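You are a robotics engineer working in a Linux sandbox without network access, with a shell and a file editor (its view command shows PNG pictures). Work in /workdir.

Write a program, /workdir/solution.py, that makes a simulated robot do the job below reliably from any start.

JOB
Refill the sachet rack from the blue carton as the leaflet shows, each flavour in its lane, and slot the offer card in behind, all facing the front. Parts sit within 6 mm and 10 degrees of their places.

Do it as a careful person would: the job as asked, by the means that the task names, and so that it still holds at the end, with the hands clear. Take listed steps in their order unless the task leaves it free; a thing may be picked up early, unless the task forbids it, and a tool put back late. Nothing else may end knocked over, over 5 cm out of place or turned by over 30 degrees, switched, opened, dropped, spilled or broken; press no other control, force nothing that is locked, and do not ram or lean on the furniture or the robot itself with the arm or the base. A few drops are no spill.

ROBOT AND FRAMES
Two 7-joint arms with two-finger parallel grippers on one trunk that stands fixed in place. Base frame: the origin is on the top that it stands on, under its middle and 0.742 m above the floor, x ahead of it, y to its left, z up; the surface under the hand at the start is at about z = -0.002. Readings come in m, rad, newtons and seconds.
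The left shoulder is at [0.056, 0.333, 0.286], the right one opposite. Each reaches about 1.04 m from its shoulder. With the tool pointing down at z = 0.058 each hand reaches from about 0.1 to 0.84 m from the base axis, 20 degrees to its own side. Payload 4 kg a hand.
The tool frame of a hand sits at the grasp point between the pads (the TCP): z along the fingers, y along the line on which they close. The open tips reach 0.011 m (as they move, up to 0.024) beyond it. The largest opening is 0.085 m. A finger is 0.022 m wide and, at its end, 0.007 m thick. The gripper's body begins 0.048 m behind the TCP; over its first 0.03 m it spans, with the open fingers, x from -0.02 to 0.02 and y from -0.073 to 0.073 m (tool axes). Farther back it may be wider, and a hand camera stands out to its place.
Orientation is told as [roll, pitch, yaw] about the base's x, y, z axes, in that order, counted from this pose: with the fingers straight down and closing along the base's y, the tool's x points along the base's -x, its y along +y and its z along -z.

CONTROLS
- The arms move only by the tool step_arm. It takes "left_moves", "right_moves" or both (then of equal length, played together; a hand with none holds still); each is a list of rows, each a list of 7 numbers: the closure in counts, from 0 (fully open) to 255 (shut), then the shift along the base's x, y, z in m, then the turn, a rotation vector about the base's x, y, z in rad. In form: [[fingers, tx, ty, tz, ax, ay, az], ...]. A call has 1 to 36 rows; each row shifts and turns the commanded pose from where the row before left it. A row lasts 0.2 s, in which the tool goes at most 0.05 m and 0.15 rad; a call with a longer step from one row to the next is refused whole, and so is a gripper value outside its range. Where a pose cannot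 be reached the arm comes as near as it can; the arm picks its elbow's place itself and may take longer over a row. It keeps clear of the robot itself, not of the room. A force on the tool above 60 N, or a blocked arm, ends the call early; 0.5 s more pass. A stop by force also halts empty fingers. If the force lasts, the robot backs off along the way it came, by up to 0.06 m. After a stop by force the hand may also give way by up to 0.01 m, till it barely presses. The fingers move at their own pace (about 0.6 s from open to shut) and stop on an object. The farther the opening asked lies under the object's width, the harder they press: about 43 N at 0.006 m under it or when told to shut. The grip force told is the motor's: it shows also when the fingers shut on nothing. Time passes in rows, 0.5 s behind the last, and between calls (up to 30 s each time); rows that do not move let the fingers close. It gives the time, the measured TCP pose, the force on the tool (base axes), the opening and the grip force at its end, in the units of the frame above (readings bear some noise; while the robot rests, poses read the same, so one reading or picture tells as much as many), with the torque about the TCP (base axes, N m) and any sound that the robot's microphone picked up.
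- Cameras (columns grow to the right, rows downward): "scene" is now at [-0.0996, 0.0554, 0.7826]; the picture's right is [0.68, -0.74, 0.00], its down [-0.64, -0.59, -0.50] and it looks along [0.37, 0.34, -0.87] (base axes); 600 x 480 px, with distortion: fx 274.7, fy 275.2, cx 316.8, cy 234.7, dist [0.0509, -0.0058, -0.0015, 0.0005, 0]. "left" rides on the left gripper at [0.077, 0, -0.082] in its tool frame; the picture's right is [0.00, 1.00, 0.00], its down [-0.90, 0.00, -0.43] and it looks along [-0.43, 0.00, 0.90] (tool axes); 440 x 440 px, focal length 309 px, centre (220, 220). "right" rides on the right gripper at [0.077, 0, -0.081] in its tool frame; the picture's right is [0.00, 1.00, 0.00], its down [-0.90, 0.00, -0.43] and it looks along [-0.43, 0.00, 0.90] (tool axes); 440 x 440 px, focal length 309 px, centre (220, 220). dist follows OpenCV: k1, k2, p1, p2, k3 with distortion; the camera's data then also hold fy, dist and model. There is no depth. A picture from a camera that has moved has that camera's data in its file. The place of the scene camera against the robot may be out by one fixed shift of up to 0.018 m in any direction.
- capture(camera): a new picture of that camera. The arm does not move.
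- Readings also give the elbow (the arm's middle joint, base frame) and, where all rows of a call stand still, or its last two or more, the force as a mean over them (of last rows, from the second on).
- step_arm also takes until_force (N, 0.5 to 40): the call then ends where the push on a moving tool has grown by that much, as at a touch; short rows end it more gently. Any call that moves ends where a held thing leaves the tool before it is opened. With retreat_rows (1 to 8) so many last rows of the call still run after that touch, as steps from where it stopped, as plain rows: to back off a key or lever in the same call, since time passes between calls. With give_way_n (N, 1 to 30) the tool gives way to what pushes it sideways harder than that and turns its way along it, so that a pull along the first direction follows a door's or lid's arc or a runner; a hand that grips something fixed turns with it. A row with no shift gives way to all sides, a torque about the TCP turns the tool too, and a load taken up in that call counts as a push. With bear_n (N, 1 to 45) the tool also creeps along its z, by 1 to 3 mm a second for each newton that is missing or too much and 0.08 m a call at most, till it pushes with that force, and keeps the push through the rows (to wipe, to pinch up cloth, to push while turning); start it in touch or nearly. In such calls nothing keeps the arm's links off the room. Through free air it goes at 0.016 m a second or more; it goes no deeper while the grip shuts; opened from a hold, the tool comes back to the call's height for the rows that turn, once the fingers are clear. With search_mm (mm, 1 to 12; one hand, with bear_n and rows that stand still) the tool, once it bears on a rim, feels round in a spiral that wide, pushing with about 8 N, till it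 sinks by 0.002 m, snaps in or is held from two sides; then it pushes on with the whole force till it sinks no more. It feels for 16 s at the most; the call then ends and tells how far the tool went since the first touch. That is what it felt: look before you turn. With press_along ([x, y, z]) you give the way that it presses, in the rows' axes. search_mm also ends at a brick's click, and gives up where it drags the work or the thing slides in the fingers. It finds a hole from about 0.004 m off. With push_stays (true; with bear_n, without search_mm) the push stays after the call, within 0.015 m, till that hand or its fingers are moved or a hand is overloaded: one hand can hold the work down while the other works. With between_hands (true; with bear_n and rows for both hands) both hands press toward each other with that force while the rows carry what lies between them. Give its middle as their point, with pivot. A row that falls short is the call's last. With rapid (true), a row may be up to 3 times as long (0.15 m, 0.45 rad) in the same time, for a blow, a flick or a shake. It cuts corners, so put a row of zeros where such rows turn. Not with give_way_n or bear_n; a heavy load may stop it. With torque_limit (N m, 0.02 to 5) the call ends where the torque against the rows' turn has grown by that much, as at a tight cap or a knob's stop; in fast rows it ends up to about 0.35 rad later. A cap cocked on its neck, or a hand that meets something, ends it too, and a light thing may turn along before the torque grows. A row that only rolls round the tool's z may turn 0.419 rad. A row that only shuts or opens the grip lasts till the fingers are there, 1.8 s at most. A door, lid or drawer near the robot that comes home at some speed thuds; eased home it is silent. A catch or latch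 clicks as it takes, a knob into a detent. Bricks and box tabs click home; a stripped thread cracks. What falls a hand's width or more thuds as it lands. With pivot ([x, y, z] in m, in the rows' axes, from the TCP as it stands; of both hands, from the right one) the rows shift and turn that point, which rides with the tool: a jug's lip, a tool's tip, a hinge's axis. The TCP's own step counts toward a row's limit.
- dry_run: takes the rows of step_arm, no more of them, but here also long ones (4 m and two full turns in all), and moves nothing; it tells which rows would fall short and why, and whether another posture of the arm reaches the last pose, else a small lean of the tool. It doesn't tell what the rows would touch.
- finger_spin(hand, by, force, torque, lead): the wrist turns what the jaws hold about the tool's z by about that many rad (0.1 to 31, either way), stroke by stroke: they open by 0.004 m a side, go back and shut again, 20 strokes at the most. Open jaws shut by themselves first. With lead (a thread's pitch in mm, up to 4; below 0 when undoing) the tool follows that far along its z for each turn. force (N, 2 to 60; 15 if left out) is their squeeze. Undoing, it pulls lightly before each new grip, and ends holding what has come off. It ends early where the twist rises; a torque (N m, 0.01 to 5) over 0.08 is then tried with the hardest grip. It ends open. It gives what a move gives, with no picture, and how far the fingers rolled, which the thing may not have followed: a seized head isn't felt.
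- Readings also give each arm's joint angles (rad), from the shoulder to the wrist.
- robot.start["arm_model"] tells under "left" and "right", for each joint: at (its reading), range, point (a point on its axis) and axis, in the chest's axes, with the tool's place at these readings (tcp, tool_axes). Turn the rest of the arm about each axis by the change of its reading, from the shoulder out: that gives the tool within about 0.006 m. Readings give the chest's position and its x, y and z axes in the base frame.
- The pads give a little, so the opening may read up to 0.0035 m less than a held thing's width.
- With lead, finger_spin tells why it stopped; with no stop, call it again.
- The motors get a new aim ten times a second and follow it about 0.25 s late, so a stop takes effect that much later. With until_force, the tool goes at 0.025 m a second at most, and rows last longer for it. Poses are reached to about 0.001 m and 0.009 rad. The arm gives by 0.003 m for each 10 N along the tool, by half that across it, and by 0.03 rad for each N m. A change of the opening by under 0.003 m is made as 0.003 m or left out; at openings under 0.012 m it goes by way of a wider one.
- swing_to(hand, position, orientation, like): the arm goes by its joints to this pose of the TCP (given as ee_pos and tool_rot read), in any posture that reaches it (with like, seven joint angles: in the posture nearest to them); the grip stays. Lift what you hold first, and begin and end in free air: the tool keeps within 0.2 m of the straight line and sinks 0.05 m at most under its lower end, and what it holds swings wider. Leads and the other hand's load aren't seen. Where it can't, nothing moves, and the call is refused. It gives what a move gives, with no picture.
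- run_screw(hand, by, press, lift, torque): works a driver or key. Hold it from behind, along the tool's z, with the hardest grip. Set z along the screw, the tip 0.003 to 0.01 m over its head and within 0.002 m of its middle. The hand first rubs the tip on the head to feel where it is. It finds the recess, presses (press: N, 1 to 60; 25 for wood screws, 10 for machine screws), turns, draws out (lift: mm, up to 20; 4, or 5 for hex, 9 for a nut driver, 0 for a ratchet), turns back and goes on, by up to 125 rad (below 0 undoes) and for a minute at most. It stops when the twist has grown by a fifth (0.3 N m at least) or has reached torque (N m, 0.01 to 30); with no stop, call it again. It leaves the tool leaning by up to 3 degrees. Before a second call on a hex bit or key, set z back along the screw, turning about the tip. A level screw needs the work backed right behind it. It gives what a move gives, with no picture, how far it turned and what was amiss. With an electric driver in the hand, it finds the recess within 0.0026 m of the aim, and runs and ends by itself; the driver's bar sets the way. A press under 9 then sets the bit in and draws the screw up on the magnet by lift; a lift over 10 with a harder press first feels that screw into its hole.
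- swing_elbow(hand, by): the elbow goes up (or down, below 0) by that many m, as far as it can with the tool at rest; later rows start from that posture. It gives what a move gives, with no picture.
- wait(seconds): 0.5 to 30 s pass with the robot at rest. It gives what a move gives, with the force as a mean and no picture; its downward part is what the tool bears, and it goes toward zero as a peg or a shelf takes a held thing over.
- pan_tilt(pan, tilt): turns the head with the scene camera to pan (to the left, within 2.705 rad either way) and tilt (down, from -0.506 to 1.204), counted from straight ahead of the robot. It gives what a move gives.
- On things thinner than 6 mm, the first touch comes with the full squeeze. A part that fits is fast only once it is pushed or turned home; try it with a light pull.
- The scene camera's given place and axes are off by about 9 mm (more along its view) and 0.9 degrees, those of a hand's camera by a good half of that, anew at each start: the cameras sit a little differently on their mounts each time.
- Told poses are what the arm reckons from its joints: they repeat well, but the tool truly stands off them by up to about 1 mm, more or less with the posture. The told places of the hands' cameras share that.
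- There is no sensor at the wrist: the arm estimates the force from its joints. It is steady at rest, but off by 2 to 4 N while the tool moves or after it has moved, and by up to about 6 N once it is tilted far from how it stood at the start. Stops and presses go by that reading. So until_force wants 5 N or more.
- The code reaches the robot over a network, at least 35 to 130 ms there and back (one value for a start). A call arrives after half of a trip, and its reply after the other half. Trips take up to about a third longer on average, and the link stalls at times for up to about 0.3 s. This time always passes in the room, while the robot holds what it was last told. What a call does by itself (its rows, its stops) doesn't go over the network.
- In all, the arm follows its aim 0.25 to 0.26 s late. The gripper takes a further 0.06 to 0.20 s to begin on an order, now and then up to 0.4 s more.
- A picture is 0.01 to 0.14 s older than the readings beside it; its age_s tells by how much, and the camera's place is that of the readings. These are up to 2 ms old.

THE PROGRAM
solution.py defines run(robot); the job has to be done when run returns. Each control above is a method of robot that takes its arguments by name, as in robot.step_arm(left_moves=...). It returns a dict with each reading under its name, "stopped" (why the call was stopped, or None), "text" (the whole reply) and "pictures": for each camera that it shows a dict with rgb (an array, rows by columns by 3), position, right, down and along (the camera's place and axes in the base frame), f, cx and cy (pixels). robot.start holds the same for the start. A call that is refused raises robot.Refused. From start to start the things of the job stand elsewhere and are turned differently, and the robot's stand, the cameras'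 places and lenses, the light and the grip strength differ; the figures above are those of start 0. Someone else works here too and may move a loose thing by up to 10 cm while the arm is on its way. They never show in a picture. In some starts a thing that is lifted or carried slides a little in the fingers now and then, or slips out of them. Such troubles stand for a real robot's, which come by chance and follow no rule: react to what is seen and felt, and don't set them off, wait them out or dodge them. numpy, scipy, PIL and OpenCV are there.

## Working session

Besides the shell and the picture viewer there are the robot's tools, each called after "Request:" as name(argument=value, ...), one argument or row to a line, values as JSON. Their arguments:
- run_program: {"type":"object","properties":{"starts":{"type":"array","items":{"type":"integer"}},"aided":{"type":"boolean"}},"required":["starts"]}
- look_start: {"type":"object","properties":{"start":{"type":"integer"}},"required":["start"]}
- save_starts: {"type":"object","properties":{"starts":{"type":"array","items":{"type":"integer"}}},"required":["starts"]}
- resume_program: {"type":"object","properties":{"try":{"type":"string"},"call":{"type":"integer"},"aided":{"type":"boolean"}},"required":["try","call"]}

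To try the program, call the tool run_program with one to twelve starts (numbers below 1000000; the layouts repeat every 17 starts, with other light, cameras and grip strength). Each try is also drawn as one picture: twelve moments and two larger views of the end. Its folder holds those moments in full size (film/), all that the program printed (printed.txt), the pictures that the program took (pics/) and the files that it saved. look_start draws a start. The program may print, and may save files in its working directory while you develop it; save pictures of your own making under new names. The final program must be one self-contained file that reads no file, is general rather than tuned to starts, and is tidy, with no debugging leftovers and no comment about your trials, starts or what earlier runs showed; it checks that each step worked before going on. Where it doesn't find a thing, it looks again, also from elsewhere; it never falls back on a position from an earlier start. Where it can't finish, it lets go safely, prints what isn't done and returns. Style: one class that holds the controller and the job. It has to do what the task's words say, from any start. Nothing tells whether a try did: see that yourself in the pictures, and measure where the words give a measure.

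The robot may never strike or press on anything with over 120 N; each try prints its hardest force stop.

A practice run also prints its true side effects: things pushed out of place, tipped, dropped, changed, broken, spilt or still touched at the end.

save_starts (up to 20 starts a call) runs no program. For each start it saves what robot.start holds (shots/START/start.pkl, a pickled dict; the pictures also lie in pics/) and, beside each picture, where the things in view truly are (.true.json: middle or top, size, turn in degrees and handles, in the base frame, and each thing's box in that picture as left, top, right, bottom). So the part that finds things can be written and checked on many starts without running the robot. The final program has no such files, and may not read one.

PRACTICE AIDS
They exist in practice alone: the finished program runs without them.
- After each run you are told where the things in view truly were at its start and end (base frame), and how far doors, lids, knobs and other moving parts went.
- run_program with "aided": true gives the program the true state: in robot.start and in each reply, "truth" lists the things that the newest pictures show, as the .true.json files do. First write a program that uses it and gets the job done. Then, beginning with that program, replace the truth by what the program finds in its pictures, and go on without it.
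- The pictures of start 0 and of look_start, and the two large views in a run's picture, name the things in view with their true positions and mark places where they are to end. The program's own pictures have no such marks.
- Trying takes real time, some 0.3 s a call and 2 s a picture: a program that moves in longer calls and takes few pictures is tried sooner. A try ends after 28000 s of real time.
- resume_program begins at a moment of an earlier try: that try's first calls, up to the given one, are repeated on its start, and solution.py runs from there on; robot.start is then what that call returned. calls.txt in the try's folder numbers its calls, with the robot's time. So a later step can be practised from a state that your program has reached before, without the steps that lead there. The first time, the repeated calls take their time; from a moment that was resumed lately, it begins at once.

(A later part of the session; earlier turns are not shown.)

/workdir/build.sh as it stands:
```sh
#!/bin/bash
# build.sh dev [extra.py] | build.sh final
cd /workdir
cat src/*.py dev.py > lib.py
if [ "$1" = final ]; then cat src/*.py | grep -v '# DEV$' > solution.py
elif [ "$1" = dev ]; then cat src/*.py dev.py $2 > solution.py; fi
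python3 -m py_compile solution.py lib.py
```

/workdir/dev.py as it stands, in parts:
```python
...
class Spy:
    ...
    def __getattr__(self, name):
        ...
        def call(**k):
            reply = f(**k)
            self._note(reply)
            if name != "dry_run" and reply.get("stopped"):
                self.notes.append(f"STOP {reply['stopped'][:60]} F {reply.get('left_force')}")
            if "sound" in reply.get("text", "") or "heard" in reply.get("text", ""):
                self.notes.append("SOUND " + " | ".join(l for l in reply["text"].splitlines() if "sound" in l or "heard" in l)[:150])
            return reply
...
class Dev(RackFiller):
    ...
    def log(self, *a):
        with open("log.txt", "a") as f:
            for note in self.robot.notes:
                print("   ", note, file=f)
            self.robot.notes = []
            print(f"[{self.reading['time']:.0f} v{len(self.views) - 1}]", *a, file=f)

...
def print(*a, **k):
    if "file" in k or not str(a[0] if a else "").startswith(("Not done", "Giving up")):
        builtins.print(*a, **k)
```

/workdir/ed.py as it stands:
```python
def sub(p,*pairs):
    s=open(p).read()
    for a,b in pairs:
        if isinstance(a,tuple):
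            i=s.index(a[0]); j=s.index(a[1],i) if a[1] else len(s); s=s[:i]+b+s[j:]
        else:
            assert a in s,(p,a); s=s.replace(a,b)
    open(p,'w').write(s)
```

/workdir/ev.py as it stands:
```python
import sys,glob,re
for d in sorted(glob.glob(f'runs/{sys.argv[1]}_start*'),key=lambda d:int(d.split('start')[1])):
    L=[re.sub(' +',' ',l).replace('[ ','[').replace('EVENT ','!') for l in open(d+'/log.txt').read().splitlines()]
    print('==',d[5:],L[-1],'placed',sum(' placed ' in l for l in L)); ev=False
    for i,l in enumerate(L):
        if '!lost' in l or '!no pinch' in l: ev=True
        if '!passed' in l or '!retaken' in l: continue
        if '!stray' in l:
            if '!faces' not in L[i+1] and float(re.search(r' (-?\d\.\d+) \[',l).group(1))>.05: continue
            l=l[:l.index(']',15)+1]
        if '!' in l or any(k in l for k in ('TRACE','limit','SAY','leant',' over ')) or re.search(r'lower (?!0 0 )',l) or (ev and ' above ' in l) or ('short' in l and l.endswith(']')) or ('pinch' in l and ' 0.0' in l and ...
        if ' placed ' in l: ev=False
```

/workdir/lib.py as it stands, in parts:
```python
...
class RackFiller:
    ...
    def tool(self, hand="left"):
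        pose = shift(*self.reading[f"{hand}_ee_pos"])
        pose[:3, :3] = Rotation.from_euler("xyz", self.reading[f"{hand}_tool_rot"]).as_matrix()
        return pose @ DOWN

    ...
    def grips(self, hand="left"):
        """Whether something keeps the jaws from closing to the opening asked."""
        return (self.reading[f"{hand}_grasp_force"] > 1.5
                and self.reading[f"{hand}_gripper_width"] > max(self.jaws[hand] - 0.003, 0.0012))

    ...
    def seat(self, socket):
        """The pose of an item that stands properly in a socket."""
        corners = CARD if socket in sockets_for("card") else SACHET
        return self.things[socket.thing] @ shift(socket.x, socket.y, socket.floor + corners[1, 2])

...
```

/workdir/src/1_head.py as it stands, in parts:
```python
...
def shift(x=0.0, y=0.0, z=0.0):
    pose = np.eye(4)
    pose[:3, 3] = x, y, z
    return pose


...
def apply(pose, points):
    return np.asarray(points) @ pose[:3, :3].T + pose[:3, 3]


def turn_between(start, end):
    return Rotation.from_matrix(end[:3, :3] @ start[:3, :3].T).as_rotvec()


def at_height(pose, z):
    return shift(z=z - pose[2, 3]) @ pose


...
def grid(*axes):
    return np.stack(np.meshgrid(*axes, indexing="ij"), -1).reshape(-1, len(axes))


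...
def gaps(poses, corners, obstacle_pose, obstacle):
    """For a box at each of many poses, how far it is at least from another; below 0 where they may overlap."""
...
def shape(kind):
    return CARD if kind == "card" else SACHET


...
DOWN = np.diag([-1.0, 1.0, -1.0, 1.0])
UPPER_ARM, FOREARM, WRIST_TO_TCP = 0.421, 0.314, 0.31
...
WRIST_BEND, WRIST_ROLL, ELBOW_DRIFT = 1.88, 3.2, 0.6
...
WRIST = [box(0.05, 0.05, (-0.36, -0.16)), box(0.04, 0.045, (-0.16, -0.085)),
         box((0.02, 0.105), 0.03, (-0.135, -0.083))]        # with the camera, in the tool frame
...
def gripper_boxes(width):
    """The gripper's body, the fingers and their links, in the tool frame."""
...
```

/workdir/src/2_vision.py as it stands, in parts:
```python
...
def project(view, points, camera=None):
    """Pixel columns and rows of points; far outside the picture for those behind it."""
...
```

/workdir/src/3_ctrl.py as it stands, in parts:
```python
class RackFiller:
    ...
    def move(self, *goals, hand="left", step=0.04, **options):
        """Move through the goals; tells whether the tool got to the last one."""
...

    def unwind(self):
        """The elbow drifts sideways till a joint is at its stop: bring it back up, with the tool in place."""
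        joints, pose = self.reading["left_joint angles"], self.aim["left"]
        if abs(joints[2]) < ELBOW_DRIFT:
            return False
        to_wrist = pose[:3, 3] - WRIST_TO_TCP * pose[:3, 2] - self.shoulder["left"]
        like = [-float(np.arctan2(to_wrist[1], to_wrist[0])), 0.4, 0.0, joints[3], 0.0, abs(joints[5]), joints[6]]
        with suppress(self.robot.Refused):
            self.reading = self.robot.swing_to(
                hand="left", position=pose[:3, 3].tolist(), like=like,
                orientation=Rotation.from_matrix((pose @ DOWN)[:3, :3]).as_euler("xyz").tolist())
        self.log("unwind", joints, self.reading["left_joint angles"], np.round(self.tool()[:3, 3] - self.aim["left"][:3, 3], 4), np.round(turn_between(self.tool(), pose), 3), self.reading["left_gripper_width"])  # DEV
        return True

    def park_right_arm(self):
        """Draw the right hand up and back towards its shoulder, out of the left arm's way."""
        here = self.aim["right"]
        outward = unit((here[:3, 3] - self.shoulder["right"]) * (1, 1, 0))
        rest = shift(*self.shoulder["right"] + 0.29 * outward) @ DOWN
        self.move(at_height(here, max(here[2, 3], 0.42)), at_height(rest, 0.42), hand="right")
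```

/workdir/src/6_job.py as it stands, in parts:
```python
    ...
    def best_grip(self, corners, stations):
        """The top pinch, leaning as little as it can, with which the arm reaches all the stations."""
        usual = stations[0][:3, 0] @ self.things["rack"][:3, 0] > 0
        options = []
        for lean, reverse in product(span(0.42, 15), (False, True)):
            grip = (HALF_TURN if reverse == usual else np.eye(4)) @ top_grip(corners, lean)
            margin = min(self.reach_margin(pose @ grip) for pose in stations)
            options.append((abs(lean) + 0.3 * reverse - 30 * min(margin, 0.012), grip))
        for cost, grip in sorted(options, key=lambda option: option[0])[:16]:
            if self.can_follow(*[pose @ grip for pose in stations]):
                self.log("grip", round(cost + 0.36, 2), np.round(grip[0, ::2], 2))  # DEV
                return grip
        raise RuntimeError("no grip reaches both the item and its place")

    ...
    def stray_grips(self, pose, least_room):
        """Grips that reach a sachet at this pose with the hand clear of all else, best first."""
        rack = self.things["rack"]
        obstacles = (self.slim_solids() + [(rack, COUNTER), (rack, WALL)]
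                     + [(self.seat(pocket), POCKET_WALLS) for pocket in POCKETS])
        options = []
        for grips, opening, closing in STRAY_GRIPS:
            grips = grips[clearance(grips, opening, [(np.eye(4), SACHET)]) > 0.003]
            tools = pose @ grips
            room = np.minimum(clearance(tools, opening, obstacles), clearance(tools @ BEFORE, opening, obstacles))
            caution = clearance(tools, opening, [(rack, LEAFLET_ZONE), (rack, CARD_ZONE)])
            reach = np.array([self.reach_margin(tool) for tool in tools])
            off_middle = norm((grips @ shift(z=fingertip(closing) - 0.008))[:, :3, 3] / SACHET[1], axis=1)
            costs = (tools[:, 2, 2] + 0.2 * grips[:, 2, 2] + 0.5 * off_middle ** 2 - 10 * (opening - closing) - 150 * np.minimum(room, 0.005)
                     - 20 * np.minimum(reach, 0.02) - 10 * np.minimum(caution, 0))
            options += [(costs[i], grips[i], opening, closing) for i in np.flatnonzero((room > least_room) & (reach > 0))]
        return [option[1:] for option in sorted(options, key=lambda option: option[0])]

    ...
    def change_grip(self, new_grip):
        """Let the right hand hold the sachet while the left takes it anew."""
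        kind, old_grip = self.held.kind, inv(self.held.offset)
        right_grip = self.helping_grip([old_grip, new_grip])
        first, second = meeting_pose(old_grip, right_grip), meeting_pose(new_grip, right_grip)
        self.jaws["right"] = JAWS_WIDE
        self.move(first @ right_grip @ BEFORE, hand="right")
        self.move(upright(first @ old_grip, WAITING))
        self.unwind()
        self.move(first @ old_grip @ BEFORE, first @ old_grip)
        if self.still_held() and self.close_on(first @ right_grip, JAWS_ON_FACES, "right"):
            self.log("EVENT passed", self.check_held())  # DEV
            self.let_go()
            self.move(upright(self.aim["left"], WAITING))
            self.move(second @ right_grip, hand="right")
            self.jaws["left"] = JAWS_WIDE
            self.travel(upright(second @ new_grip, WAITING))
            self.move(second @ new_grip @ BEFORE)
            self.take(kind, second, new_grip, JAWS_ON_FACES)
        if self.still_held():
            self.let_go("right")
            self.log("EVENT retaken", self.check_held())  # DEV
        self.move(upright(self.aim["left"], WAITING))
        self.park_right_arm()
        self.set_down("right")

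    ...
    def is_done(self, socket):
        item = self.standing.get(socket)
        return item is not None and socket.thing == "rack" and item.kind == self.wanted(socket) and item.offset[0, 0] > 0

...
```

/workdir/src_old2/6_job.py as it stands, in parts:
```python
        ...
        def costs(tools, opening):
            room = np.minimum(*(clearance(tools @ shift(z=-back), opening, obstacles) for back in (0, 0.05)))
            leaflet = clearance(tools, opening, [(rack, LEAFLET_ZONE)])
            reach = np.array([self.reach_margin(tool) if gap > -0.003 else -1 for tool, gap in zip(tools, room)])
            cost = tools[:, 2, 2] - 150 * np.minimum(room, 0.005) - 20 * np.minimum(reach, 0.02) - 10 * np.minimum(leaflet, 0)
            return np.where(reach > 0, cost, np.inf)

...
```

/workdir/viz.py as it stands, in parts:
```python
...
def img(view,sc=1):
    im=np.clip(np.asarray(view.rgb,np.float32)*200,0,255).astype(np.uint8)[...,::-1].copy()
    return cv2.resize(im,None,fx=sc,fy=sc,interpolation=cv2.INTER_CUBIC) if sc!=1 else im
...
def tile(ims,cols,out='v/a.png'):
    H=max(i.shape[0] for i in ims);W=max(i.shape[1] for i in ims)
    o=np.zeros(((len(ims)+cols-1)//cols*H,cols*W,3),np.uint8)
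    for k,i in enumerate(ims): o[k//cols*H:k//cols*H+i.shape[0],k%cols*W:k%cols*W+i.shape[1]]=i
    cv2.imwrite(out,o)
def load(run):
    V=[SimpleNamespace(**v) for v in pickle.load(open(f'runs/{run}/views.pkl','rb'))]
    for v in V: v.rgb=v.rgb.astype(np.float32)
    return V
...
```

```bash
cd /workdir && python3 - <<'E'
from ed import sub
sub('src/3_ctrl.py',('''            options = []
            for sweep in (short, short - np.copysign(2 * np.pi, short)):
''','''            in_free_air = step > 0.025 and (norm(way[:2]) > 0.08 or norm(turn_between(start, goal)) > 0.2)
            options = []
            for sweep in [short] + in_free_air * [short - np.copysign(2 * np.pi, short)]:
'''.replace("in_free_air * [short - np.copysign(2 * np.pi, short)]","([short - np.copysign(2 * np.pi, short)] if in_free_air else [])")),
(('    def unwind','    def park_right_arm'),'''    def unwind(self, hand="left"):
        """The elbow drifts sideways till a joint is at its stop: bring it back up, with the tool in place."""
        joints, pose = self.reading[f"{hand}_joint angles"], self.aim[hand]
        if abs(joints[2]) < ELBOW_DRIFT:
            return False
        x, y, _ = pose[:3, 3] - WRIST_TO_TCP * pose[:3, 2] - self.shoulder[hand]
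        bearing = float(np.arctan2(-y if hand == "left" else y, x))
        with suppress(self.robot.Refused):
            self.reading = self.robot.swing_to(
                hand=hand, position=pose[:3, 3].tolist(),
                orientation=Rotation.from_matrix((pose @ DOWN)[:3, :3]).as_euler("xyz").tolist(),
                like=[bearing, 0.4, 0.0, joints[3], 0.0, abs(joints[5]), joints[6]])
        self.log("unwind", hand, joints, self.reading[f"{hand}_joint angles"])  # DEV
        return True

'''),
('''at_height(rest, 0.42), hand="right")
''','''at_height(rest, 0.42), hand="right")
        self.unwind("right")
'''))
sub('src/6_job.py',('''            self.move(second @ right_grip, hand="right")
''','''            self.move(second @ right_grip, hand="right")
            second = self.aim["right"] @ inv(right_grip)
'''))
sub('dev.py',("reply['stopped'][:60]","reply['stopped'][:110]"))
E
grep -h "unwind" runs/02[3-8]_*/log.txt | python3 -c "
import sys,re
n=b=0
for l in sys.stdin:
    A=[eval(x) for x in re.findall(r'\[[-\d., ]+\]',l)[:2]]; n+=1
    if abs(A[1][2])>.55: b+=1; print(A) if b<12 else 0
print(n,b)"
```

```text
[[-0.674, 0.017, -0.648, 1.974, 0.017, 1.152, 1.908], [-0.672, 0.019, -0.648, 1.972, 0.017, 1.154, 1.906]]
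[[1.335, -0.017, 1.143, 1.573, 0.188, 1.51, -1.241], [1.593, -0.045, 1.374, 1.576, 0.218, 1.517, -1.271]]
[[-2.232, -0.735, -1.487, 1.646, -0.431, 1.756, -0.531], [0.494, 0.257, 0.586, 1.688, -0.03, 1.573, -1.229]]
[[-1.822, -0.922, -1.061, 1.89, -0.431, 1.66, 0.042], [1.456, 0.045, 1.178, 1.937, 0.188, 1.468, -1.145]]
[[-0.827, -0.003, -0.785, 1.74, -0.002, 1.405, 0.499], [-0.827, -0.005, -0.785, 1.74, -0.002, 1.405, 0.499]]
[[-1.407, 0.557, -2.037, 1.698, 0.501, 1.7, 2.47], [-1.407, 0.557, -2.037, 1.698, 0.501, 1.7, 2.47]]
[[-1.895, -0.845, -1.133, 1.902, -0.38, 1.6, -0.204], [0.742, 0.038, 0.552, 1.937, 0.195, 1.471, -1.321]]
[[-1.883, -0.897, -1.066, 1.922, -0.396, 1.627, -0.091], [-1.883, -0.897, -1.066, 1.922, -0.396, 1.627, -0.091]]
[[-1.803, -0.67, -1.267, 1.901, -0.265, 1.52, -0.426], [0.775, 0.033, 0.578, 1.941, 0.197, 1.477, -1.316]]
[[-1.906, -0.517, -1.045, 1.698, -0.447, 1.705, -3.058], [-1.998, -0.602, -1.0, 1.7, -0.51, 1.77, -2.936]]
[[-1.92, -0.894, -1.114, 1.878, -0.415, 1.667, -0.164], [-1.92, -0.894, -1.114, 1.878, -0.415, 1.667, -0.164]]
185 12
```

```bash
cd /workdir && ./build.sh final && awk 'length>120 {print FILENAME": "FNR": "$0}' solution.py; python3 -m pyflakes solution.py 2>&1 | head; python3 - <<'E'
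import re,ast
s=open('/workdir/solution.py').read(); t=ast.parse(s)
names=[n.name for n in ast.walk(t) if isinstance(n,ast.FunctionDef)]+[x.id for n in t.body if isinstance(n,ast.Assign) for x in ast.walk(n.targets[0]) if isinstance(x,ast.Name)]+[a.name for n in t.body if isinstance(n,ast.ImportFrom) for a in n.names]
print([n for n in names if len(re.findall(r'\b'+n+r'\b',s))<2]); print(len(s.splitlines()))
E
./build.sh dev x_drop.py
```

```text
solution.py: 278:     return np.min([gaps(poses, part, *obstacle) for part in WRIST + gripper_boxes(width) for obstacle in obstacles], axis=0)
solution.py: 1163:             costs = (tools[:, 2, 2] + 0.2 * grips[:, 2, 2] + 0.5 * off_middle ** 2 - 10 * (opening - closing) - 150 * np.minimum(room, 0.005)
solution.py: 1165:             options += [(costs[i], grips[i], opening, closing) for i in np.flatnonzero((room > least_room) & (reach > 0))]
solution.py: 1272:             stations = [self.things["rack"] @ shift(-0.18, target.y, 0.3), shift(z=0.16) @ self.seat(target), self.seat(target)]
solution.py: 1289:         return item is not None and socket.thing == "rack" and item.kind == self.wanted(socket) and item.offset[0, 0] > 0
python3.13: No module named pyflakes
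['__init__']
1349
```

```bash
cd /workdir && python3 - <<'E'
from ed import sub
sub('src/1_head.py',("    return np.min([gaps(poses, part, *obstacle) for part in WRIST + gripper_boxes(width) for obstacle in obstacles], axis=0)",
"    parts = WRIST + gripper_boxes(width)\n    return np.min([gaps(poses, part, *obstacle) for part in parts for obstacle in obstacles], axis=0)"))
sub('src/6_job.py',(("            costs = (tools[:, 2, 2]","        return [option[1:]"),'''            costs = (tools[:, 2, 2] + 0.2 * grips[:, 2, 2] + 0.5 * off_middle ** 2 - 10 * (opening - closing)
                     - 150 * np.minimum(room, 0.005) - 20 * np.minimum(reach, 0.02) - 10 * np.minimum(caution, 0))
            usable = (room > least_room) & (reach > 0)
            options += [(cost, grip, opening, closing) for cost, grip in zip(costs[usable], grips[usable])]
'''),
('''            stations = [self.things["rack"] @ shift(-0.18, target.y, 0.3), shift(z=0.16) @ self.seat(target), self.seat(target)]
''','''            seat = self.seat(target)
            stations = [self.things["rack"] @ shift(-0.18, target.y, 0.3), shift(z=0.16) @ seat, seat]
'''),
('''        item = self.standing.get(socket)
        return item is not None and socket.thing == "rack" and item.kind''','''        item = self.standing.get(socket) if socket.thing == "rack" else None
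        return item is not None and item.kind'''))
E
./build.sh dev x_drop.py; cp -r src src_old3
```

```text
(no output)
```

Request:
run_program(
  starts=[2,5,11,14],
  aided=true,
)

```text
start 2: the program ran to its end; ended at 911 s after 482 calls; force stops 0; side effects: none; picture: runs/029_start2/film.png
truly, at the start (base frame, m): sachet rack middle [0.349, 0.399, 0.057], turned -125.0 degrees; corn cracker sachet middle [0.403, 0.746, 0.061], turned -126.0 degrees; lime biscuit sachet middle [0.352, 0.677, 0.061], turned -126.0 degrees; sea salt cracker sachet middle [0.435, 0.723, 0.061], turned 54.0 degrees; lime biscuit sachet middle [0.467, 0.699, 0.061], turned -126.0 degrees; corn cracker sachet middle [0.416, 0.63, 0.061], turned 54.0 degrees; sea salt cracker sachet middle [0.449, 0.606, 0.061], turned -126.0 degrees; sea salt cracker sachet middle [0.532, 0.651, 0.061], turned -126.0 degrees; corn cracker sachet middle [0.481, 0.582, 0.061], turned -126.0 degrees; lime biscuit sachet middle [0.564, 0.628, 0.061], turned 54.0 degrees; offer card middle [0.183, 0.166, 0.102], turned -110.0 degrees; sachet rack leaflet middle [0.58, 0.178, 0.128], turned -120.0 degrees; plum cracker sachet middle [0.384, 0.653, 0.061], turned -126.0 degrees; card holder middle [0.181, 0.166, 0.011], turned -110.0 degrees; plum cracker sachet middle [0.5, 0.675, 0.061], turned -126.0 degrees; blue refill carton middle [0.458, 0.652, 0.027], turned -126.0 degrees
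truly, at the end (base frame, m): sachet rack middle [0.349, 0.399, 0.057], turned -125.0 degrees; corn cracker sachet middle [0.338, 0.407, 0.107], turned -125.0 degrees; lime biscuit sachet middle [0.352, 0.502, 0.087], turned -125.0 degrees; sea salt cracker sachet middle [0.326, 0.311, 0.127], turned -125.0 degrees; lime biscuit sachet middle [0.389, 0.476, 0.108], turned -125.0 degrees; corn cracker sachet middle [0.376, 0.381, 0.127], turned -125.0 degrees; sea salt cracker sachet middle [0.251, 0.361, 0.087], turned -125.0 degrees; sea salt cracker sachet middle [0.287, 0.334, 0.107], turned -125.0 degrees; corn cracker sachet middle [0.3, 0.431, 0.087], turned -125.0 degrees; lime biscuit sachet middle [0.428, 0.452, 0.128], turned -125.0 degrees; offer card middle [0.409, 0.355, 0.166], turned -125.0 degrees; sachet rack leaflet middle [0.581, 0.177, 0.128], turned -120.0 degrees; plum cracker sachet middle [0.384, 0.653, 0.061], turned -126.0 degrees; plum cracker sachet middle [0.499, 0.675, 0.061], turned -126.0 degrees; blue refill carton middle [0.458, 0.652, 0.027], turned -126.0 degrees

start 5: the program ran to its end; ended at 958 s after 445 calls; force stops 0; side effects: none; picture: runs/029_start5/film.png
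truly, at the start (base frame, m): sachet rack middle [0.33, 0.409, 0.055], turned -130.0 degrees; corn cracker sachet middle [0.386, 0.731, 0.059], turned -125.0 degrees; lime biscuit sachet middle [0.337, 0.66, 0.059], turned -125.0 degrees; sea salt cracker sachet middle [0.419, 0.708, 0.059], turned 55.0 degrees; lime biscuit sachet middle [0.452, 0.685, 0.059], turned -125.0 degrees; corn cracker sachet middle [0.403, 0.614, 0.059], turned 55.0 degrees; sea salt cracker sachet middle [0.436, 0.591, 0.059], turned -125.0 degrees; sea salt cracker sachet middle [0.518, 0.639, 0.059], turned -125.0 degrees; corn cracker sachet middle [0.469, 0.569, 0.059], turned -125.0 degrees; lime biscuit sachet middle [0.551, 0.616, 0.059], turned 55.0 degrees; offer card middle [0.091, 0.161, 0.1], turned -111.0 degrees; sachet rack leaflet middle [0.537, 0.112, 0.126], turned -110.0 degrees; plum cracker sachet middle [0.37, 0.637, 0.059], turned -125.0 degrees; plum cracker sachet middle [0.485, 0.662, 0.059], turned -125.0 degrees; blue refill carton middle [0.444, 0.638, 0.025], turned -125.0 degrees
truly, at the end (base frame, m): sachet rack middle [0.33, 0.409, 0.055], turned -130.0 degrees; sea salt cracker sachet middle [0.3, 0.321, 0.125], turned -129.0 degrees; lime biscuit sachet middle [0.448, 0.689, 0.059], turned -127.0 degrees; corn cracker sachet middle [0.356, 0.389, 0.125], turned -130.0 degrees; sea salt cracker sachet middle [0.428, 0.596, 0.059], turned -127.0 degrees; sea salt cracker sachet middle [0.512, 0.641, 0.059], turned -127.0 degrees; corn cracker sachet middle [0.459, 0.573, 0.059], turned -127.0 degrees; lime biscuit sachet middle [0.663, 0.523, 0.002], turned 50.0 degrees; offer card middle [0.091, 0.161, 0.1], turned -111.0 degrees; plum cracker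 sachet middle [0.48, 0.665, 0.059], turned -127.0 degrees; blue refill carton middle [0.438, 0.643, 0.025], turned -127.0 degrees; plum cracker sachet middle [0.364, 0.644, 0.059], turned -127.0 degrees

start 11: the program ran to its end; ended at 674 s after 357 calls; force stops 0; side effects: none; picture: runs/029_start11/film.png
truly, at the start (base frame, m): sachet rack middle [0.358, 0.355, 0.053], turned -139.0 degrees; corn cracker sachet middle [0.486, 0.667, 0.058], turned -141.0 degrees; lime biscuit sachet middle [0.419, 0.613, 0.058], turned -141.0 degrees; sea salt cracker sachet middle [0.511, 0.636, 0.058], turned 39.0 degrees; lime biscuit sachet middle [0.537, 0.605, 0.058], turned -141.0 degrees; corn cracker sachet middle [0.47, 0.551, 0.058], turned 39.0 degrees; sea salt cracker sachet middle [0.495, 0.52, 0.058], turned -141.0 degrees; sea salt cracker sachet middle [0.587, 0.543, 0.058], turned -141.0 degrees; corn cracker sachet middle [0.52, 0.489, 0.058], turned -141.0 degrees; lime biscuit sachet middle [0.612, 0.512, 0.058], turned 39.0 degrees; offer card middle [0.091, 0.17, 0.098], turned -160.0 degrees; sachet rack leaflet middle [0.466, 0.054, 0.125], turned -128.0 degrees; plum cracker sachet middle [0.445, 0.582, 0.058], turned -141.0 degrees; plum cracker sachet middle [0.562, 0.574, 0.058], turned -141.0 degrees; blue refill carton middle [0.516, 0.562, 0.023], turned -141.0 degrees; card holder middle [0.09, 0.172, 0.007], turned -160.0 degrees
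truly, at the end (base frame, m): sachet rack middle [0.358, 0.355, 0.053], turned -139.0 degrees; corn cracker sachet middle [0.349, 0.365, 0.104], turned -139.0 degrees; lime biscuit sachet middle [0.386, 0.455, 0.084], turned -139.0 degrees; sea salt cracker sachet middle [0.314, 0.274, 0.124], turned -139.0 degrees; lime biscuit sachet middle [0.415, 0.42, 0.104], turned -139.0 degrees; corn cracker sachet middle [0.379, 0.327, 0.124], turned -139.0 degrees; sea salt cracker sachet middle [0.253, 0.342, 0.084], turned -139.0 degrees; sea salt cracker sachet middle [0.282, 0.308, 0.104], turned -139.0 degrees; corn cracker sachet middle [0.319, 0.398, 0.084], turned -139.0 degrees; lime biscuit sachet middle [0.445, 0.385, 0.124], turned -139.0 degrees; offer card middle [0.405, 0.299, 0.162], turned -139.0 degrees; sachet rack leaflet middle [0.466, 0.054, 0.125], turned -128.0 degrees; plum cracker sachet middle [0.445, 0.582, 0.058], turned -141.0 degrees; plum cracker sachet middle [0.562, 0.574, 0.058], turned -141.0 degrees; blue refill carton middle [0.516, 0.563, 0.023], turned -141.0 degrees

start 14: the program ran to its end; ended at 629 s after 337 calls; force stops 0; side effects: none; picture: runs/029_start14/film.png
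truly, at the start (base frame, m): sachet rack middle [0.362, 0.332, 0.056], turned -143.0 degrees; corn cracker sachet middle [0.511, 0.667, 0.06], turned -140.0 degrees; lime biscuit sachet middle [0.445, 0.612, 0.06], turned -140.0 degrees; sea salt cracker sachet middle [0.537, 0.636, 0.06], turned 40.0 degrees; lime biscuit sachet middle [0.562, 0.606, 0.06], turned -140.0 degrees; corn cracker sachet middle [0.496, 0.55, 0.06], turned 40.0 degrees; sea salt cracker sachet middle [0.522, 0.52, 0.06], turned -140.0 degrees; sea salt cracker sachet middle [0.614, 0.544, 0.06], turned -140.0 degrees; corn cracker sachet middle [0.548, 0.489, 0.06], turned -140.0 degrees; lime biscuit sachet middle [0.639, 0.513, 0.06], turned 40.0 degrees; offer card middle [0.085, 0.16, 0.101], turned -171.0 degrees; plum cracker sachet middle [0.471, 0.581, 0.06], turned -140.0 degrees; plum cracker sachet middle [0.588, 0.575, 0.06], turned -140.0 degrees; blue refill carton middle [0.542, 0.563, 0.026], turned -140.0 degrees; sachet rack leaflet middle [0.583, 0.116, 0.127], turned -135.0 degrees; card holder middle [0.085, 0.162, 0.01], turned -171.0 degrees
truly, at the end (base frame, m): sachet rack middle [0.362, 0.332, 0.056], turned -143.0 degrees; corn cracker sachet middle [0.353, 0.342, 0.106], turned -143.0 degrees; lime biscuit sachet middle [0.397, 0.431, 0.086], turned -143.0 degrees; sea salt cracker sachet middle [0.311, 0.254, 0.126], turned -143.0 degrees; lime biscuit sachet middle [0.422, 0.393, 0.106], turned -143.0 degrees; corn cracker sachet middle [0.382, 0.306, 0.126], turned -143.0 degrees; sea salt cracker sachet middle [0.257, 0.325, 0.086], turned -143.0 degrees; sea salt cracker sachet middle [0.286, 0.29, 0.106], turned -143.0 degrees; corn cracker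 sachet middle [0.327, 0.379, 0.086], turned -143.0 degrees; lime biscuit sachet middle [0.451, 0.358, 0.126], turned -143.0 degrees; offer card middle [0.406, 0.274, 0.165], turned -143.0 degrees; sachet rack leaflet middle [0.583, 0.116, 0.127], turned -135.0 degrees; plum cracker sachet middle [0.471, 0.581, 0.06], turned -140.0 degrees
```

```bash
cd /workdir && python3 ev.py 029 | cut -c1-130
```

```text
== 029_start2 [911 v100] END cpu 76.5 placed 9
  [102 v17] !lost [-0.029 0.034 0.262]
  [132 v27] !stray corn 0.33 [-0.072 0.032 0.15 ]
  [132 v27] !faces [-0.36 -0.21 0.07 1.11] corn true-est [0. 1. 0.2] yaw 0.9 tilt 57/57
  [132 v27] !plan 0.034 tilt [3. 60.] [0. 0. 0.]
  [164 v27] !helping [0.014 0. -0.024] [120. 60.] 0.014
  [211 v28] above corn true-est [-0.8 0.1 0.6] yaw 0.3 tilt 0/0
  [222 v30] !faces [-0.39 -0.15 0.14 1.03] corn true-est [-0.2 1. 0.8] yaw 0.3 tilt 0/0
  [239 v31] !lost [-0.21 0.036 0.262]
  [271 v41] !stray lime 0.26 [-0.239 0.249 0.009]
  [271 v41] !faces [-0.17 0. 0. 0.6 ] lime true-est [-1. -0.4 -1.9] yaw -1.7 tilt 90/94
  [271 v41] !plan 0.0852 tilt [19. 75.] [0. 0.002 0.024]
  [302 v41] pinch left 0.0659 4.7 [0.001 0. 0.002]
  [308 v41] !helping [0.012 0. -0.024] [90. 90.] 0.018
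  [377 v42] above lime true-est [0.4 1.7 -2.1] yaw 0.4 tilt 1/0
  [387 v44] !faces [-0.59 -0.36 0.19 0.85] lime true-est [-0.6 1.7 0.8] yaw 0.3 tilt 0/0
  [401 v45] !lost [-0.232 -0.006 0.261]
  [428 v55] !stray sea salt 0.15 [-0.33 0.003 0.095]
  [428 v55] !faces [-0.09 0.2 0.29 1.08] sea true-est [-2.4 0.6 -1.5] yaw 0.7 tilt 46/48
  [428 v55] !plan 0.034 tilt [3. 45.] [0. 0. 0.024]
  [457 v55] !helping [0.012 0. -0.024] [120. 75.] 0.017
  [525 v56] above sea true-est [-2.3 0.2 -1.1] yaw 0.1 tilt 1/0
  [539 v57] above sea true-est [-3.3 1.2 -0.1] yaw -0.5 tilt 4/0
  [542 v57] above sea true-est [-5.3 0.7 1.5] yaw -0.5 tilt 9/0
  [544 v57] lower 0.006 0 0.0455 sea true-est [-4.9 0.9 1.3] yaw -0.4 tilt 10/0
  [545 v57] above sea true-est [-5. 0.4 1.8] yaw 0.1 tilt 10/0
  [548 v57] lower -0.008 0 0.0474 sea true-est [-5.5 0.2 1.4] yaw 0.1 tilt 10/0
  [549 v57] above sea true-est [-4.9 0.5 1.4] yaw 0.1 tilt 10/0
  [551 v57] lower 0.009 0 0.0442 sea true-est [-5.9 0.3 1.6] yaw 0.1 tilt 11/0
  [552 v57] above sea true-est [-4.4 0.4 1.4] yaw 0.1 tilt 11/0
  [554 v57] lower -0.012 0 0.0477 sea true-est [-4.9 0.1 2.1] yaw 0.1 tilt 11/0
  [555 v57] above sea true-est [-5.2 0.5 1.6] yaw 0.5 tilt 11/0
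  [558 v57] lower 0.003 0 0.0445 sea true-est [-5.1 0.5 2.3] yaw 0.5 tilt 12/0
  [559 v57] above sea true-est [-6. 0.7 2. ] yaw 0.5 tilt 12/0
  [561 v57] lower -0.003 0 0.0451 sea true-est [-5.9 0.4 2.7] yaw 0.5 tilt 12/0
  [562 v57] above sea true-est [-5.7 0. 2.7] yaw 0.1 tilt 12/0
  [564 v57] lower 0 0.007 0.0566 sea true-est [-6.2 0.4 3.2] yaw 0.1 tilt 12/0
  [565 v57] above sea true-est [-5.1 0.4 2.5] yaw 0.1 tilt 12/0
  [567 v57] lower 0 -0.007 0.0433 sea true-est [-5.9 0.2 3.5] yaw 0.1 tilt 13/0
  [609 v67] !stray sea salt 0.21 [0.101 -0.016 0.133]
  [609 v67] !faces [-0.37 -0.14 0.08 1.13] sea true-est [3. -0.2 -0.9] yaw 2.0 tilt 55/53
  [637 v72] !plan 0.034 tilt [11. 60.] [0. 0. 0.024]
  [655 v72] !helping [0.014 0. -0.024] [120. 60.] 0.025
  [716 v73] above sea true-est [3.4 0.7 -0.2] yaw 0.4 tilt 2/0
  [730 v75] !faces [-0.38 -0.04 0.01 0.78] sea true-est [2.4 0.1 0.8] yaw 0.3 tilt 0/0
== 029_start5 [958 v135] END cpu 173.0 placed 2
  [65 v13] !lost [-0.191 0.015 0.261]
  [100 v23] !stray sea salt 0.59 [-0.2 0.131 0.008]
  [100 v23] !faces [-0.1 -0.04 0.05 0.73] sea true-est [0.3 -1.6 2.7] yaw -0.5 tilt 90/87
  [100 v23] !plan 0.0852 tilt [4. 90.] [0. 0.005 0.025]
  [131 v23] !no pinch left 0.0644 0.8 [0. 0. 0.001]
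  [176 v33] !stray sea salt 0.62 [-0.199 0.133 0.007]
  [176 v33] !faces [-0.1 -0.05 0.04 0.67] sea true-est [-1.2 -3.1 -0.8] yaw -0.9 tilt 90/89
  [176 v33] !plan 0.0852 tilt [1. 90.] [0. 0.005 0.025]
  [206 v33] pinch left 0.066 11.3 [0.001 0. 0. ]
  [211 v33] !lost [-0.2 0.157 0.351]
  [252 v43] !stray sea salt 0.62 [-0.2 0.135 0.008]
  [252 v43] !faces [-0.11 -0.04 0.03 0.64] sea true-est [0. -1.6 -1.6] yaw -1.2 tilt 90/91
  [252 v43] !plan 0.0852 tilt [14. 105.] [0. 0.005 0.026]
  [282 v43] pinch left 0.0653 6.0 [0.001 0. 0.002]
   !moved blue refill carton [0.444, 0.638, 0.025] -125.0 -> [0.438, 0.643, 0.025] -127.0
  [288 v43] !lost [-0.201 0.142 0.35 ]
  [305 v48] !track carton 0.66 0.34 [0.6 5.5 0. ] err [0.2 12.7 -1.8] yaw 0.22
  [305 v48] !track carton 0.54 0.18 [-0.1 -6.4 0. ] err [-0.1 0.8 -1.8] yaw 0.33
  [333 v58] !stray sea salt 0.65 [-0.207 0.152 0.008]
  [333 v58] !faces [-0.1 -0.05 0.05 0.75] sea true-est [-0.1 -1.1 5.5] yaw -0.8 tilt 90/86
  [333 v58] !plan 0.0852 tilt [4. 90.] [0. 0.005 -0.025]
  [363 v58] pinch left 0.0657 5.6 [0.001 0. 0.002]
  [369 v58] !helping [-0.014 0. 0. ] [90. 60.] 0.004
  [433 v59] above sea true-est [1.7 -0.2 4.5] yaw -0.5 tilt 1/0
  [444 v61] !faces [-0.57 -0.08 0.07 0.93] sea true-est [0.1 -0.4 1.3] yaw 0.7 tilt 0/0
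  [496 v65] !lost [-0.249 0.032 0.261]
  [524 v75] !stray lime 0.52 [-0.28 0.126 0.01 ]
  [524 v75] !faces [-0.24 0. 0.01 0.29] lime true-est [-0.5 0.3 -1. ] yaw -1.1 tilt 90/89
  [524 v75] !plan 0.0852 tilt [14. 75.] [0. 0.005 -0.026]
  [554 v75] pinch left 0.0653 5.1 [0. -0. 0.]
  [559 v75] !lost [-0.28 0.132 0.35 ]
  [590 v85] !stray lime 0.54 [-0.28 0.129 0.008]
  [590 v85] !faces [-0.26 -0.01 0.02 0.27] lime true-est [-0.3 -2.1 1.4] yaw -0.6 tilt 90/90
  [590 v85] !plan 0.0852 tilt [15. 75.] [0. 0.005 -0.026]
  [621 v85] !no pinch left 0.0677 0.0 [-0. -0. 0.002]
  [658 v95] !stray lime 0.54 [-0.28 0.127 0.01 ]
  [658 v95] !faces [-0.23 -0.01 0.02 0.26] lime true-est [-0.5 -0.3 -1.3] yaw -0.7 tilt 90/89
  [658 v95] !plan 0.0852 tilt [14. 75.] [0. 0.005 -0.026]
  [690 v95] pinch left 0.066 2.8 [0.003 0.002 0.006]
  [696 v95] !lost [-0.279 0.132 0.349]
  [727 v105] !stray lime 0.37 [-0.302 0.191 0.01 ]
  [727 v105] !faces [-0.24 0. 0. 0.29] lime true-est [-0.9 0. -1.7] yaw 0.2 tilt 90/90
  [727 v105] !plan 0.0852 tilt [15. 75.] [0. 0.005 0.024]
  [760 v105] !no pinch left 0.0597 14.2 [0.001 0. 0.001]
  [795 v115] !stray lime 0.37 [-0.298 0.19 0.009]
  [795 v115] !faces [-0.23 0. 0. 0.28] lime true-est [0.1 -0.3 -2.1] yaw 0.1 tilt 90/91
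  [795 v115] !plan 0.0852 tilt [16. 75.] [0. 0.005 0.024]
  [826 v115] pinch left 0.0647 5.7 [0.001 -0. 0. ]
  [831 v115] !lost [-0.289 0.144 0.35 ]
  [862 v125] !stray lime 0.37 [-0.298 0.196 0.008]
  [862 v125] !faces [-0.26 0. 0. 0.3 ] lime true-est [-1.1 -2.3 1.2] yaw -0.6 tilt 90/91
  [862 v125] !plan 0.0852 tilt [16. 75.] [0. 0.005 0.024]
  [891 v125] pinch left 0.0624 21.0 [0. 0. 0.002]
  [893 v125] !lost [-0.291 0.161 0.124]
  [924 v135] !stray lime 0.37 [-0.306 0.184 0.008]
  [924 v135] !faces [-0.23 0. 0.01 0.28] lime true-est [0.1 -1.4 -1.7] yaw -0.1 tilt 90/92
  [924 v135] !plan 0.0852 tilt [17. 75.] [0. 0.005 0.024]
  [954 v135] pinch left 0.0634 23.0 [0.001 -0. 0.002]
  [956 v135] !lost [-0.305 0.149 0.08 ]
  [956 v135] SAY the left sachet of the back row does not stay in its place
== 029_start11 [674 v83] END cpu 55.6 placed 9
  [55 v13] !lost [-0.296 -0.107 0.26 ]
  [82 v23] !stray sea salt 0.09 [-0.302 -0.106 0.065]
  [82 v23] !faces [-0.13 -0.03 0.1 0.42] sea true-est [-4.5 7.2 2.9] yaw 2.5 tilt 0/8
  [82 v23] !stands ('carton', -0.043, -0.06) -1.0
  [114 v25] above sea true-est [-2.9 0.3 0.4] yaw 0.3 tilt 0/0
  [144 v27] !lost [-0.185 0.012 0.26 ]
  [174 v37] !stray corn 0.19 [-0.178 0.111 0.041]
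  [174 v37] !faces [-0.48 -0.31 0.17 1.09] corn true-est [2.1 0.2 0.7] yaw 23.7 tilt 90/89
  [174 v37] !plan 0.034 tilt [1. 90.] [0.013 0. 0. ]
  [211 v37] !helping [0.026 0. -0.024] [135. 135.] 0.018
  [281 v38] above corn true-est [1.4 0.3 0.5] yaw 0.2 tilt 1/0
  [295 v40] !faces [-0.39 -0.23 0.19 0.95] corn true-est [2.5 -0.2 1.3] yaw -0.6 tilt 0/0
  [309 v41] !lost [-0.282 0.045 0.261]
  [333 v51] !stray lime 0.2 [-0.277 0.044 0.092]
  [333 v51] !faces [-0.05 0.03 0.19 0.49] lime true-est [-1.6 -0.5 -3.1] yaw -1.3 tilt 43/45
  [333 v51] !plan 0.034 tilt [15. 30.] [0.013 0. 0.024]
  [368 v51] !helping [0.012 0. -0.024] [105. 75.] 0.017
  [428 v52] above lime true-est [-1.4 0.2 -2.3] yaw 0.1 tilt 2/0
  [438 v53] above lime true-est [-2. -0.3 -1.9] yaw 0.1 tilt 3/0
  [442 v53] above lime true-est [-2.4 -0.2 -2.2] yaw 0.3 tilt 4/0
  [445 v53] lower 0.006 0 0.0046 lime true-est [-1.6 -0.8 -1.3] yaw 0.4 tilt 3/0
  [452 v55] !faces [-0.63 -0.2 0.13 0.71] lime true-est [0.3 -1.4 1.3] yaw 0.4 tilt 0/0
== 029_start14 [629 v90] END cpu 56.3 placed 9
  [162 v22] !lost [-0.304 -0.018 0.261]
  [190 v32] !stray sea salt 0.17 [-0.332 -0.019 0.07 ]
  [190 v32] !faces [-0.06 -0.01 0.04 0.45] sea true-est [0.9 -0.1 -3.9] yaw 2.4 tilt 0/2
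  [190 v32] !stands ('carton', -0.043, 0.06) 1.0
  [217 v34] above sea true-est [-1.4 -0.3 0.6] yaw 0.0 tilt 0/0
  [327 v46] !lost [-0.03 -0.057 0.261]
  [361 v56] !stray corn 0.21 [-0.088 -0.059 0.094]
  [361 v56] !faces [-0.12 0.18 0.18 0.72] corn true-est [-0.4 -0.5 -1.5] yaw 2.1 tilt 0/1
  [361 v56] !stands ('rack', -0.087, -0.058) 1.0
  [374 v57] !track rack 0.68 0.34 [2.8 -0.1 0. ] err [3.5 -0. -1.5] yaw -0.10
  [405 v64] above corn true-est [-0.2 -0.4 0.9] yaw 0.1 tilt 0/0
  [431 v67] !lost [-0.11 -0.059 0.261]
  [463 v77] !stray lime 0.16 [-0.264 -0.068 0.096]
  [463 v77] !faces [-0.35 -0.01 0.16 0.78] lime true-est [-0.1 1.2 2. ] yaw 34.3 tilt 90/89
  [463 v77] !plan 0.034 tilt [1. 90.] [0. 0. 0.]
  [492 v77] !helping [-0.026 0. -0. ] [135. 135.] 0.019
  [559 v78] above lime true-est [-1.1 0.4 1.7] yaw 0.1 tilt 1/0
  [570 v80] !faces [-0.54 -0.16 0.28 0.84] lime true-est [-0.7 -0.1 1. ] yaw 0.1 tilt 0/0
```

```bash
cd /workdir; python3 - <<'E'
import glob,re,numpy as np
R=[]
for d in sorted(glob.glob('runs/0[012]*')):
    try: L=open(d+'/log.txt').read().splitlines()
    except: continue
    rx=0; res=False; first=True
    for i,l in enumerate(L):
        m=re.search(r'(?:calibrated.*?|located rack )err \[\s*(\S+)',l)
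        if m: rx=float(m.group(1))
        if 'EVENT lost' in l or 'no pinch' in l: res=True
        if ' placed ' in l: res=False; first=True
        m=re.search(r' above (\w+)\s+true-est \[(.*?)\] yaw (\S+) tilt (\d+)',l)
        if m and first and m.group(1)!='offe':
            lo=[x for x in L[i:i+5] if ' lower ' in x]
            if not lo: continue
            s=re.search(r'lower \S+ \S+ (\S+)',lo[0])
            try: s=float(s.group(1))
            except: continue
            first=False; R.append((res,float(m.group(2).split()[0])+rx,int(m.group(4)),s))
R=np.array(R)
for r in (0,1):
    A=R[R[:,0]==r]; print(r,len(A),np.percentile(A[:,1],[0,1,10,50,90,99,100]).round(1),'tilt',np.bincount(np.minimum(A[:,2],6).astype(int)),'miss',A[A[:,3]>.03][:,1:].round(3).tolist())
    print('  ok extremes',[tuple(x) for x in A[(A[:,3]<.03)&(abs(A[:,1])>3)][:,1:3].round(1).tolist()])
E
```

```text
0 394 [-5.  -2.2 -0.9  0.4  1.3  2.6  5.6] tilt [319  71   2   1   0   0   1] miss [[2.8, 1.0, 0.051], [-5.0, 180.0, 0.049], [5.6, 2.0, 0.054]]
  ok extremes [(3.1, 1.0), (-3.7, 0.0)]
1 58 [-3.5 -3.5 -2.   0.2  1.5  3.2  4.1] tilt [33 17  5  1  0  0  2] miss [[4.1, 177.0, 0.052], [-3.1, 2.0, 0.05], [-0.1, 8.0, 0.048], [-0.9, 2.0, 0.053], [-3.4, 1.0, 0.053]]
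  ok extremes [(-3.5, 1.0), (-3.5, 3.0)]
```

```bash
cd /workdir
cat > t34.py <<'E'
from viz import *
import glob,re
def go(r):
    try: V=load(r[5:])
    except: return []
    out=[]
    for i,v in enumerate(V):
        h=v.state.get('held')
        if not h or h[0]=='card' or v.rgb.shape[0]!=440 or v.width>.03 or 'mount' not in v.state: continue
        pose=v.tool@h[1]; T=[t for t in v.truth if t['name'].startswith(h[0]) and norm(t['centre']-pose[:3,3])<.02]
        if T: out.append(dict(run=r[5:],i=i,kind=h[0],pose=pose,off=apply(inv(pose),T[0]['centre']),tilt=T[0]['tilt'],view=SimpleNamespace(rgb=v.rgb.astype(np.float16),camera=v.camera,focal=v.focal,centre=v.centre,dist=v.dist,hand=v.hand,tool=v.tool)))
    return out
from multiprocessing import Pool
R=sum(Pool(2).map(go,sorted(glob.glob('runs/01[2-9]_*')+glob.glob('runs/02*')),1),[]); pickle.dump(R,open('H.pkl','wb')); print(len(R))
ims=[]
for e in R[::len(R)//32][:32]:
    v=e['view']; im=img(v,2); p=(project(v,apply(e['pose'],e['off']+grid([-.038,.038],[0],[-.0615,0])))+.5)*2
    for q in p: cv2.line(im,(int(q[0])+25,int(q[1])),(int(q[0])+45,int(q[1])),(0,0,255))
    ims.append(im[100:460,385:495])
tile(ims,16)
E
python3 t34.py
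```

```text
multiprocessing.pool.RemoteTraceback: 
"""
Traceback (most recent call last):
  File "/workdir/t34.py", line 9, in go
    if not h or h[0]=='card' or v.rgb.shape[0]!=440 or v.width>.03 or 'mount' not in v.state: continue
                ^^^^^^^^^^^^
ValueError: The truth value of an array with more than one element is ambiguous. Use a.any() or a.all()
"""

The above exception was the direct cause of the following exception:

Traceback (most recent call last):
  File "/workdir/t34.py", line 14, in <module>
    R=sum(Pool(2).map(go,sorted(glob.glob('runs/01[2-9]_*')+glob.glob('runs/02*')),1),[]); pickle.dump(R,open('H.pkl','wb')); print(len(R))
          ~~~~~~~~~~~^^^^^^^^^^^^^^^^^^^^^^^^^^^^^^^^^^^^^^^^^^^^^^^^^^^^^^^^^^^^^^^^
ValueError: The truth value of an array with more than one element is ambiguous. Use a.any() or a.all()
```

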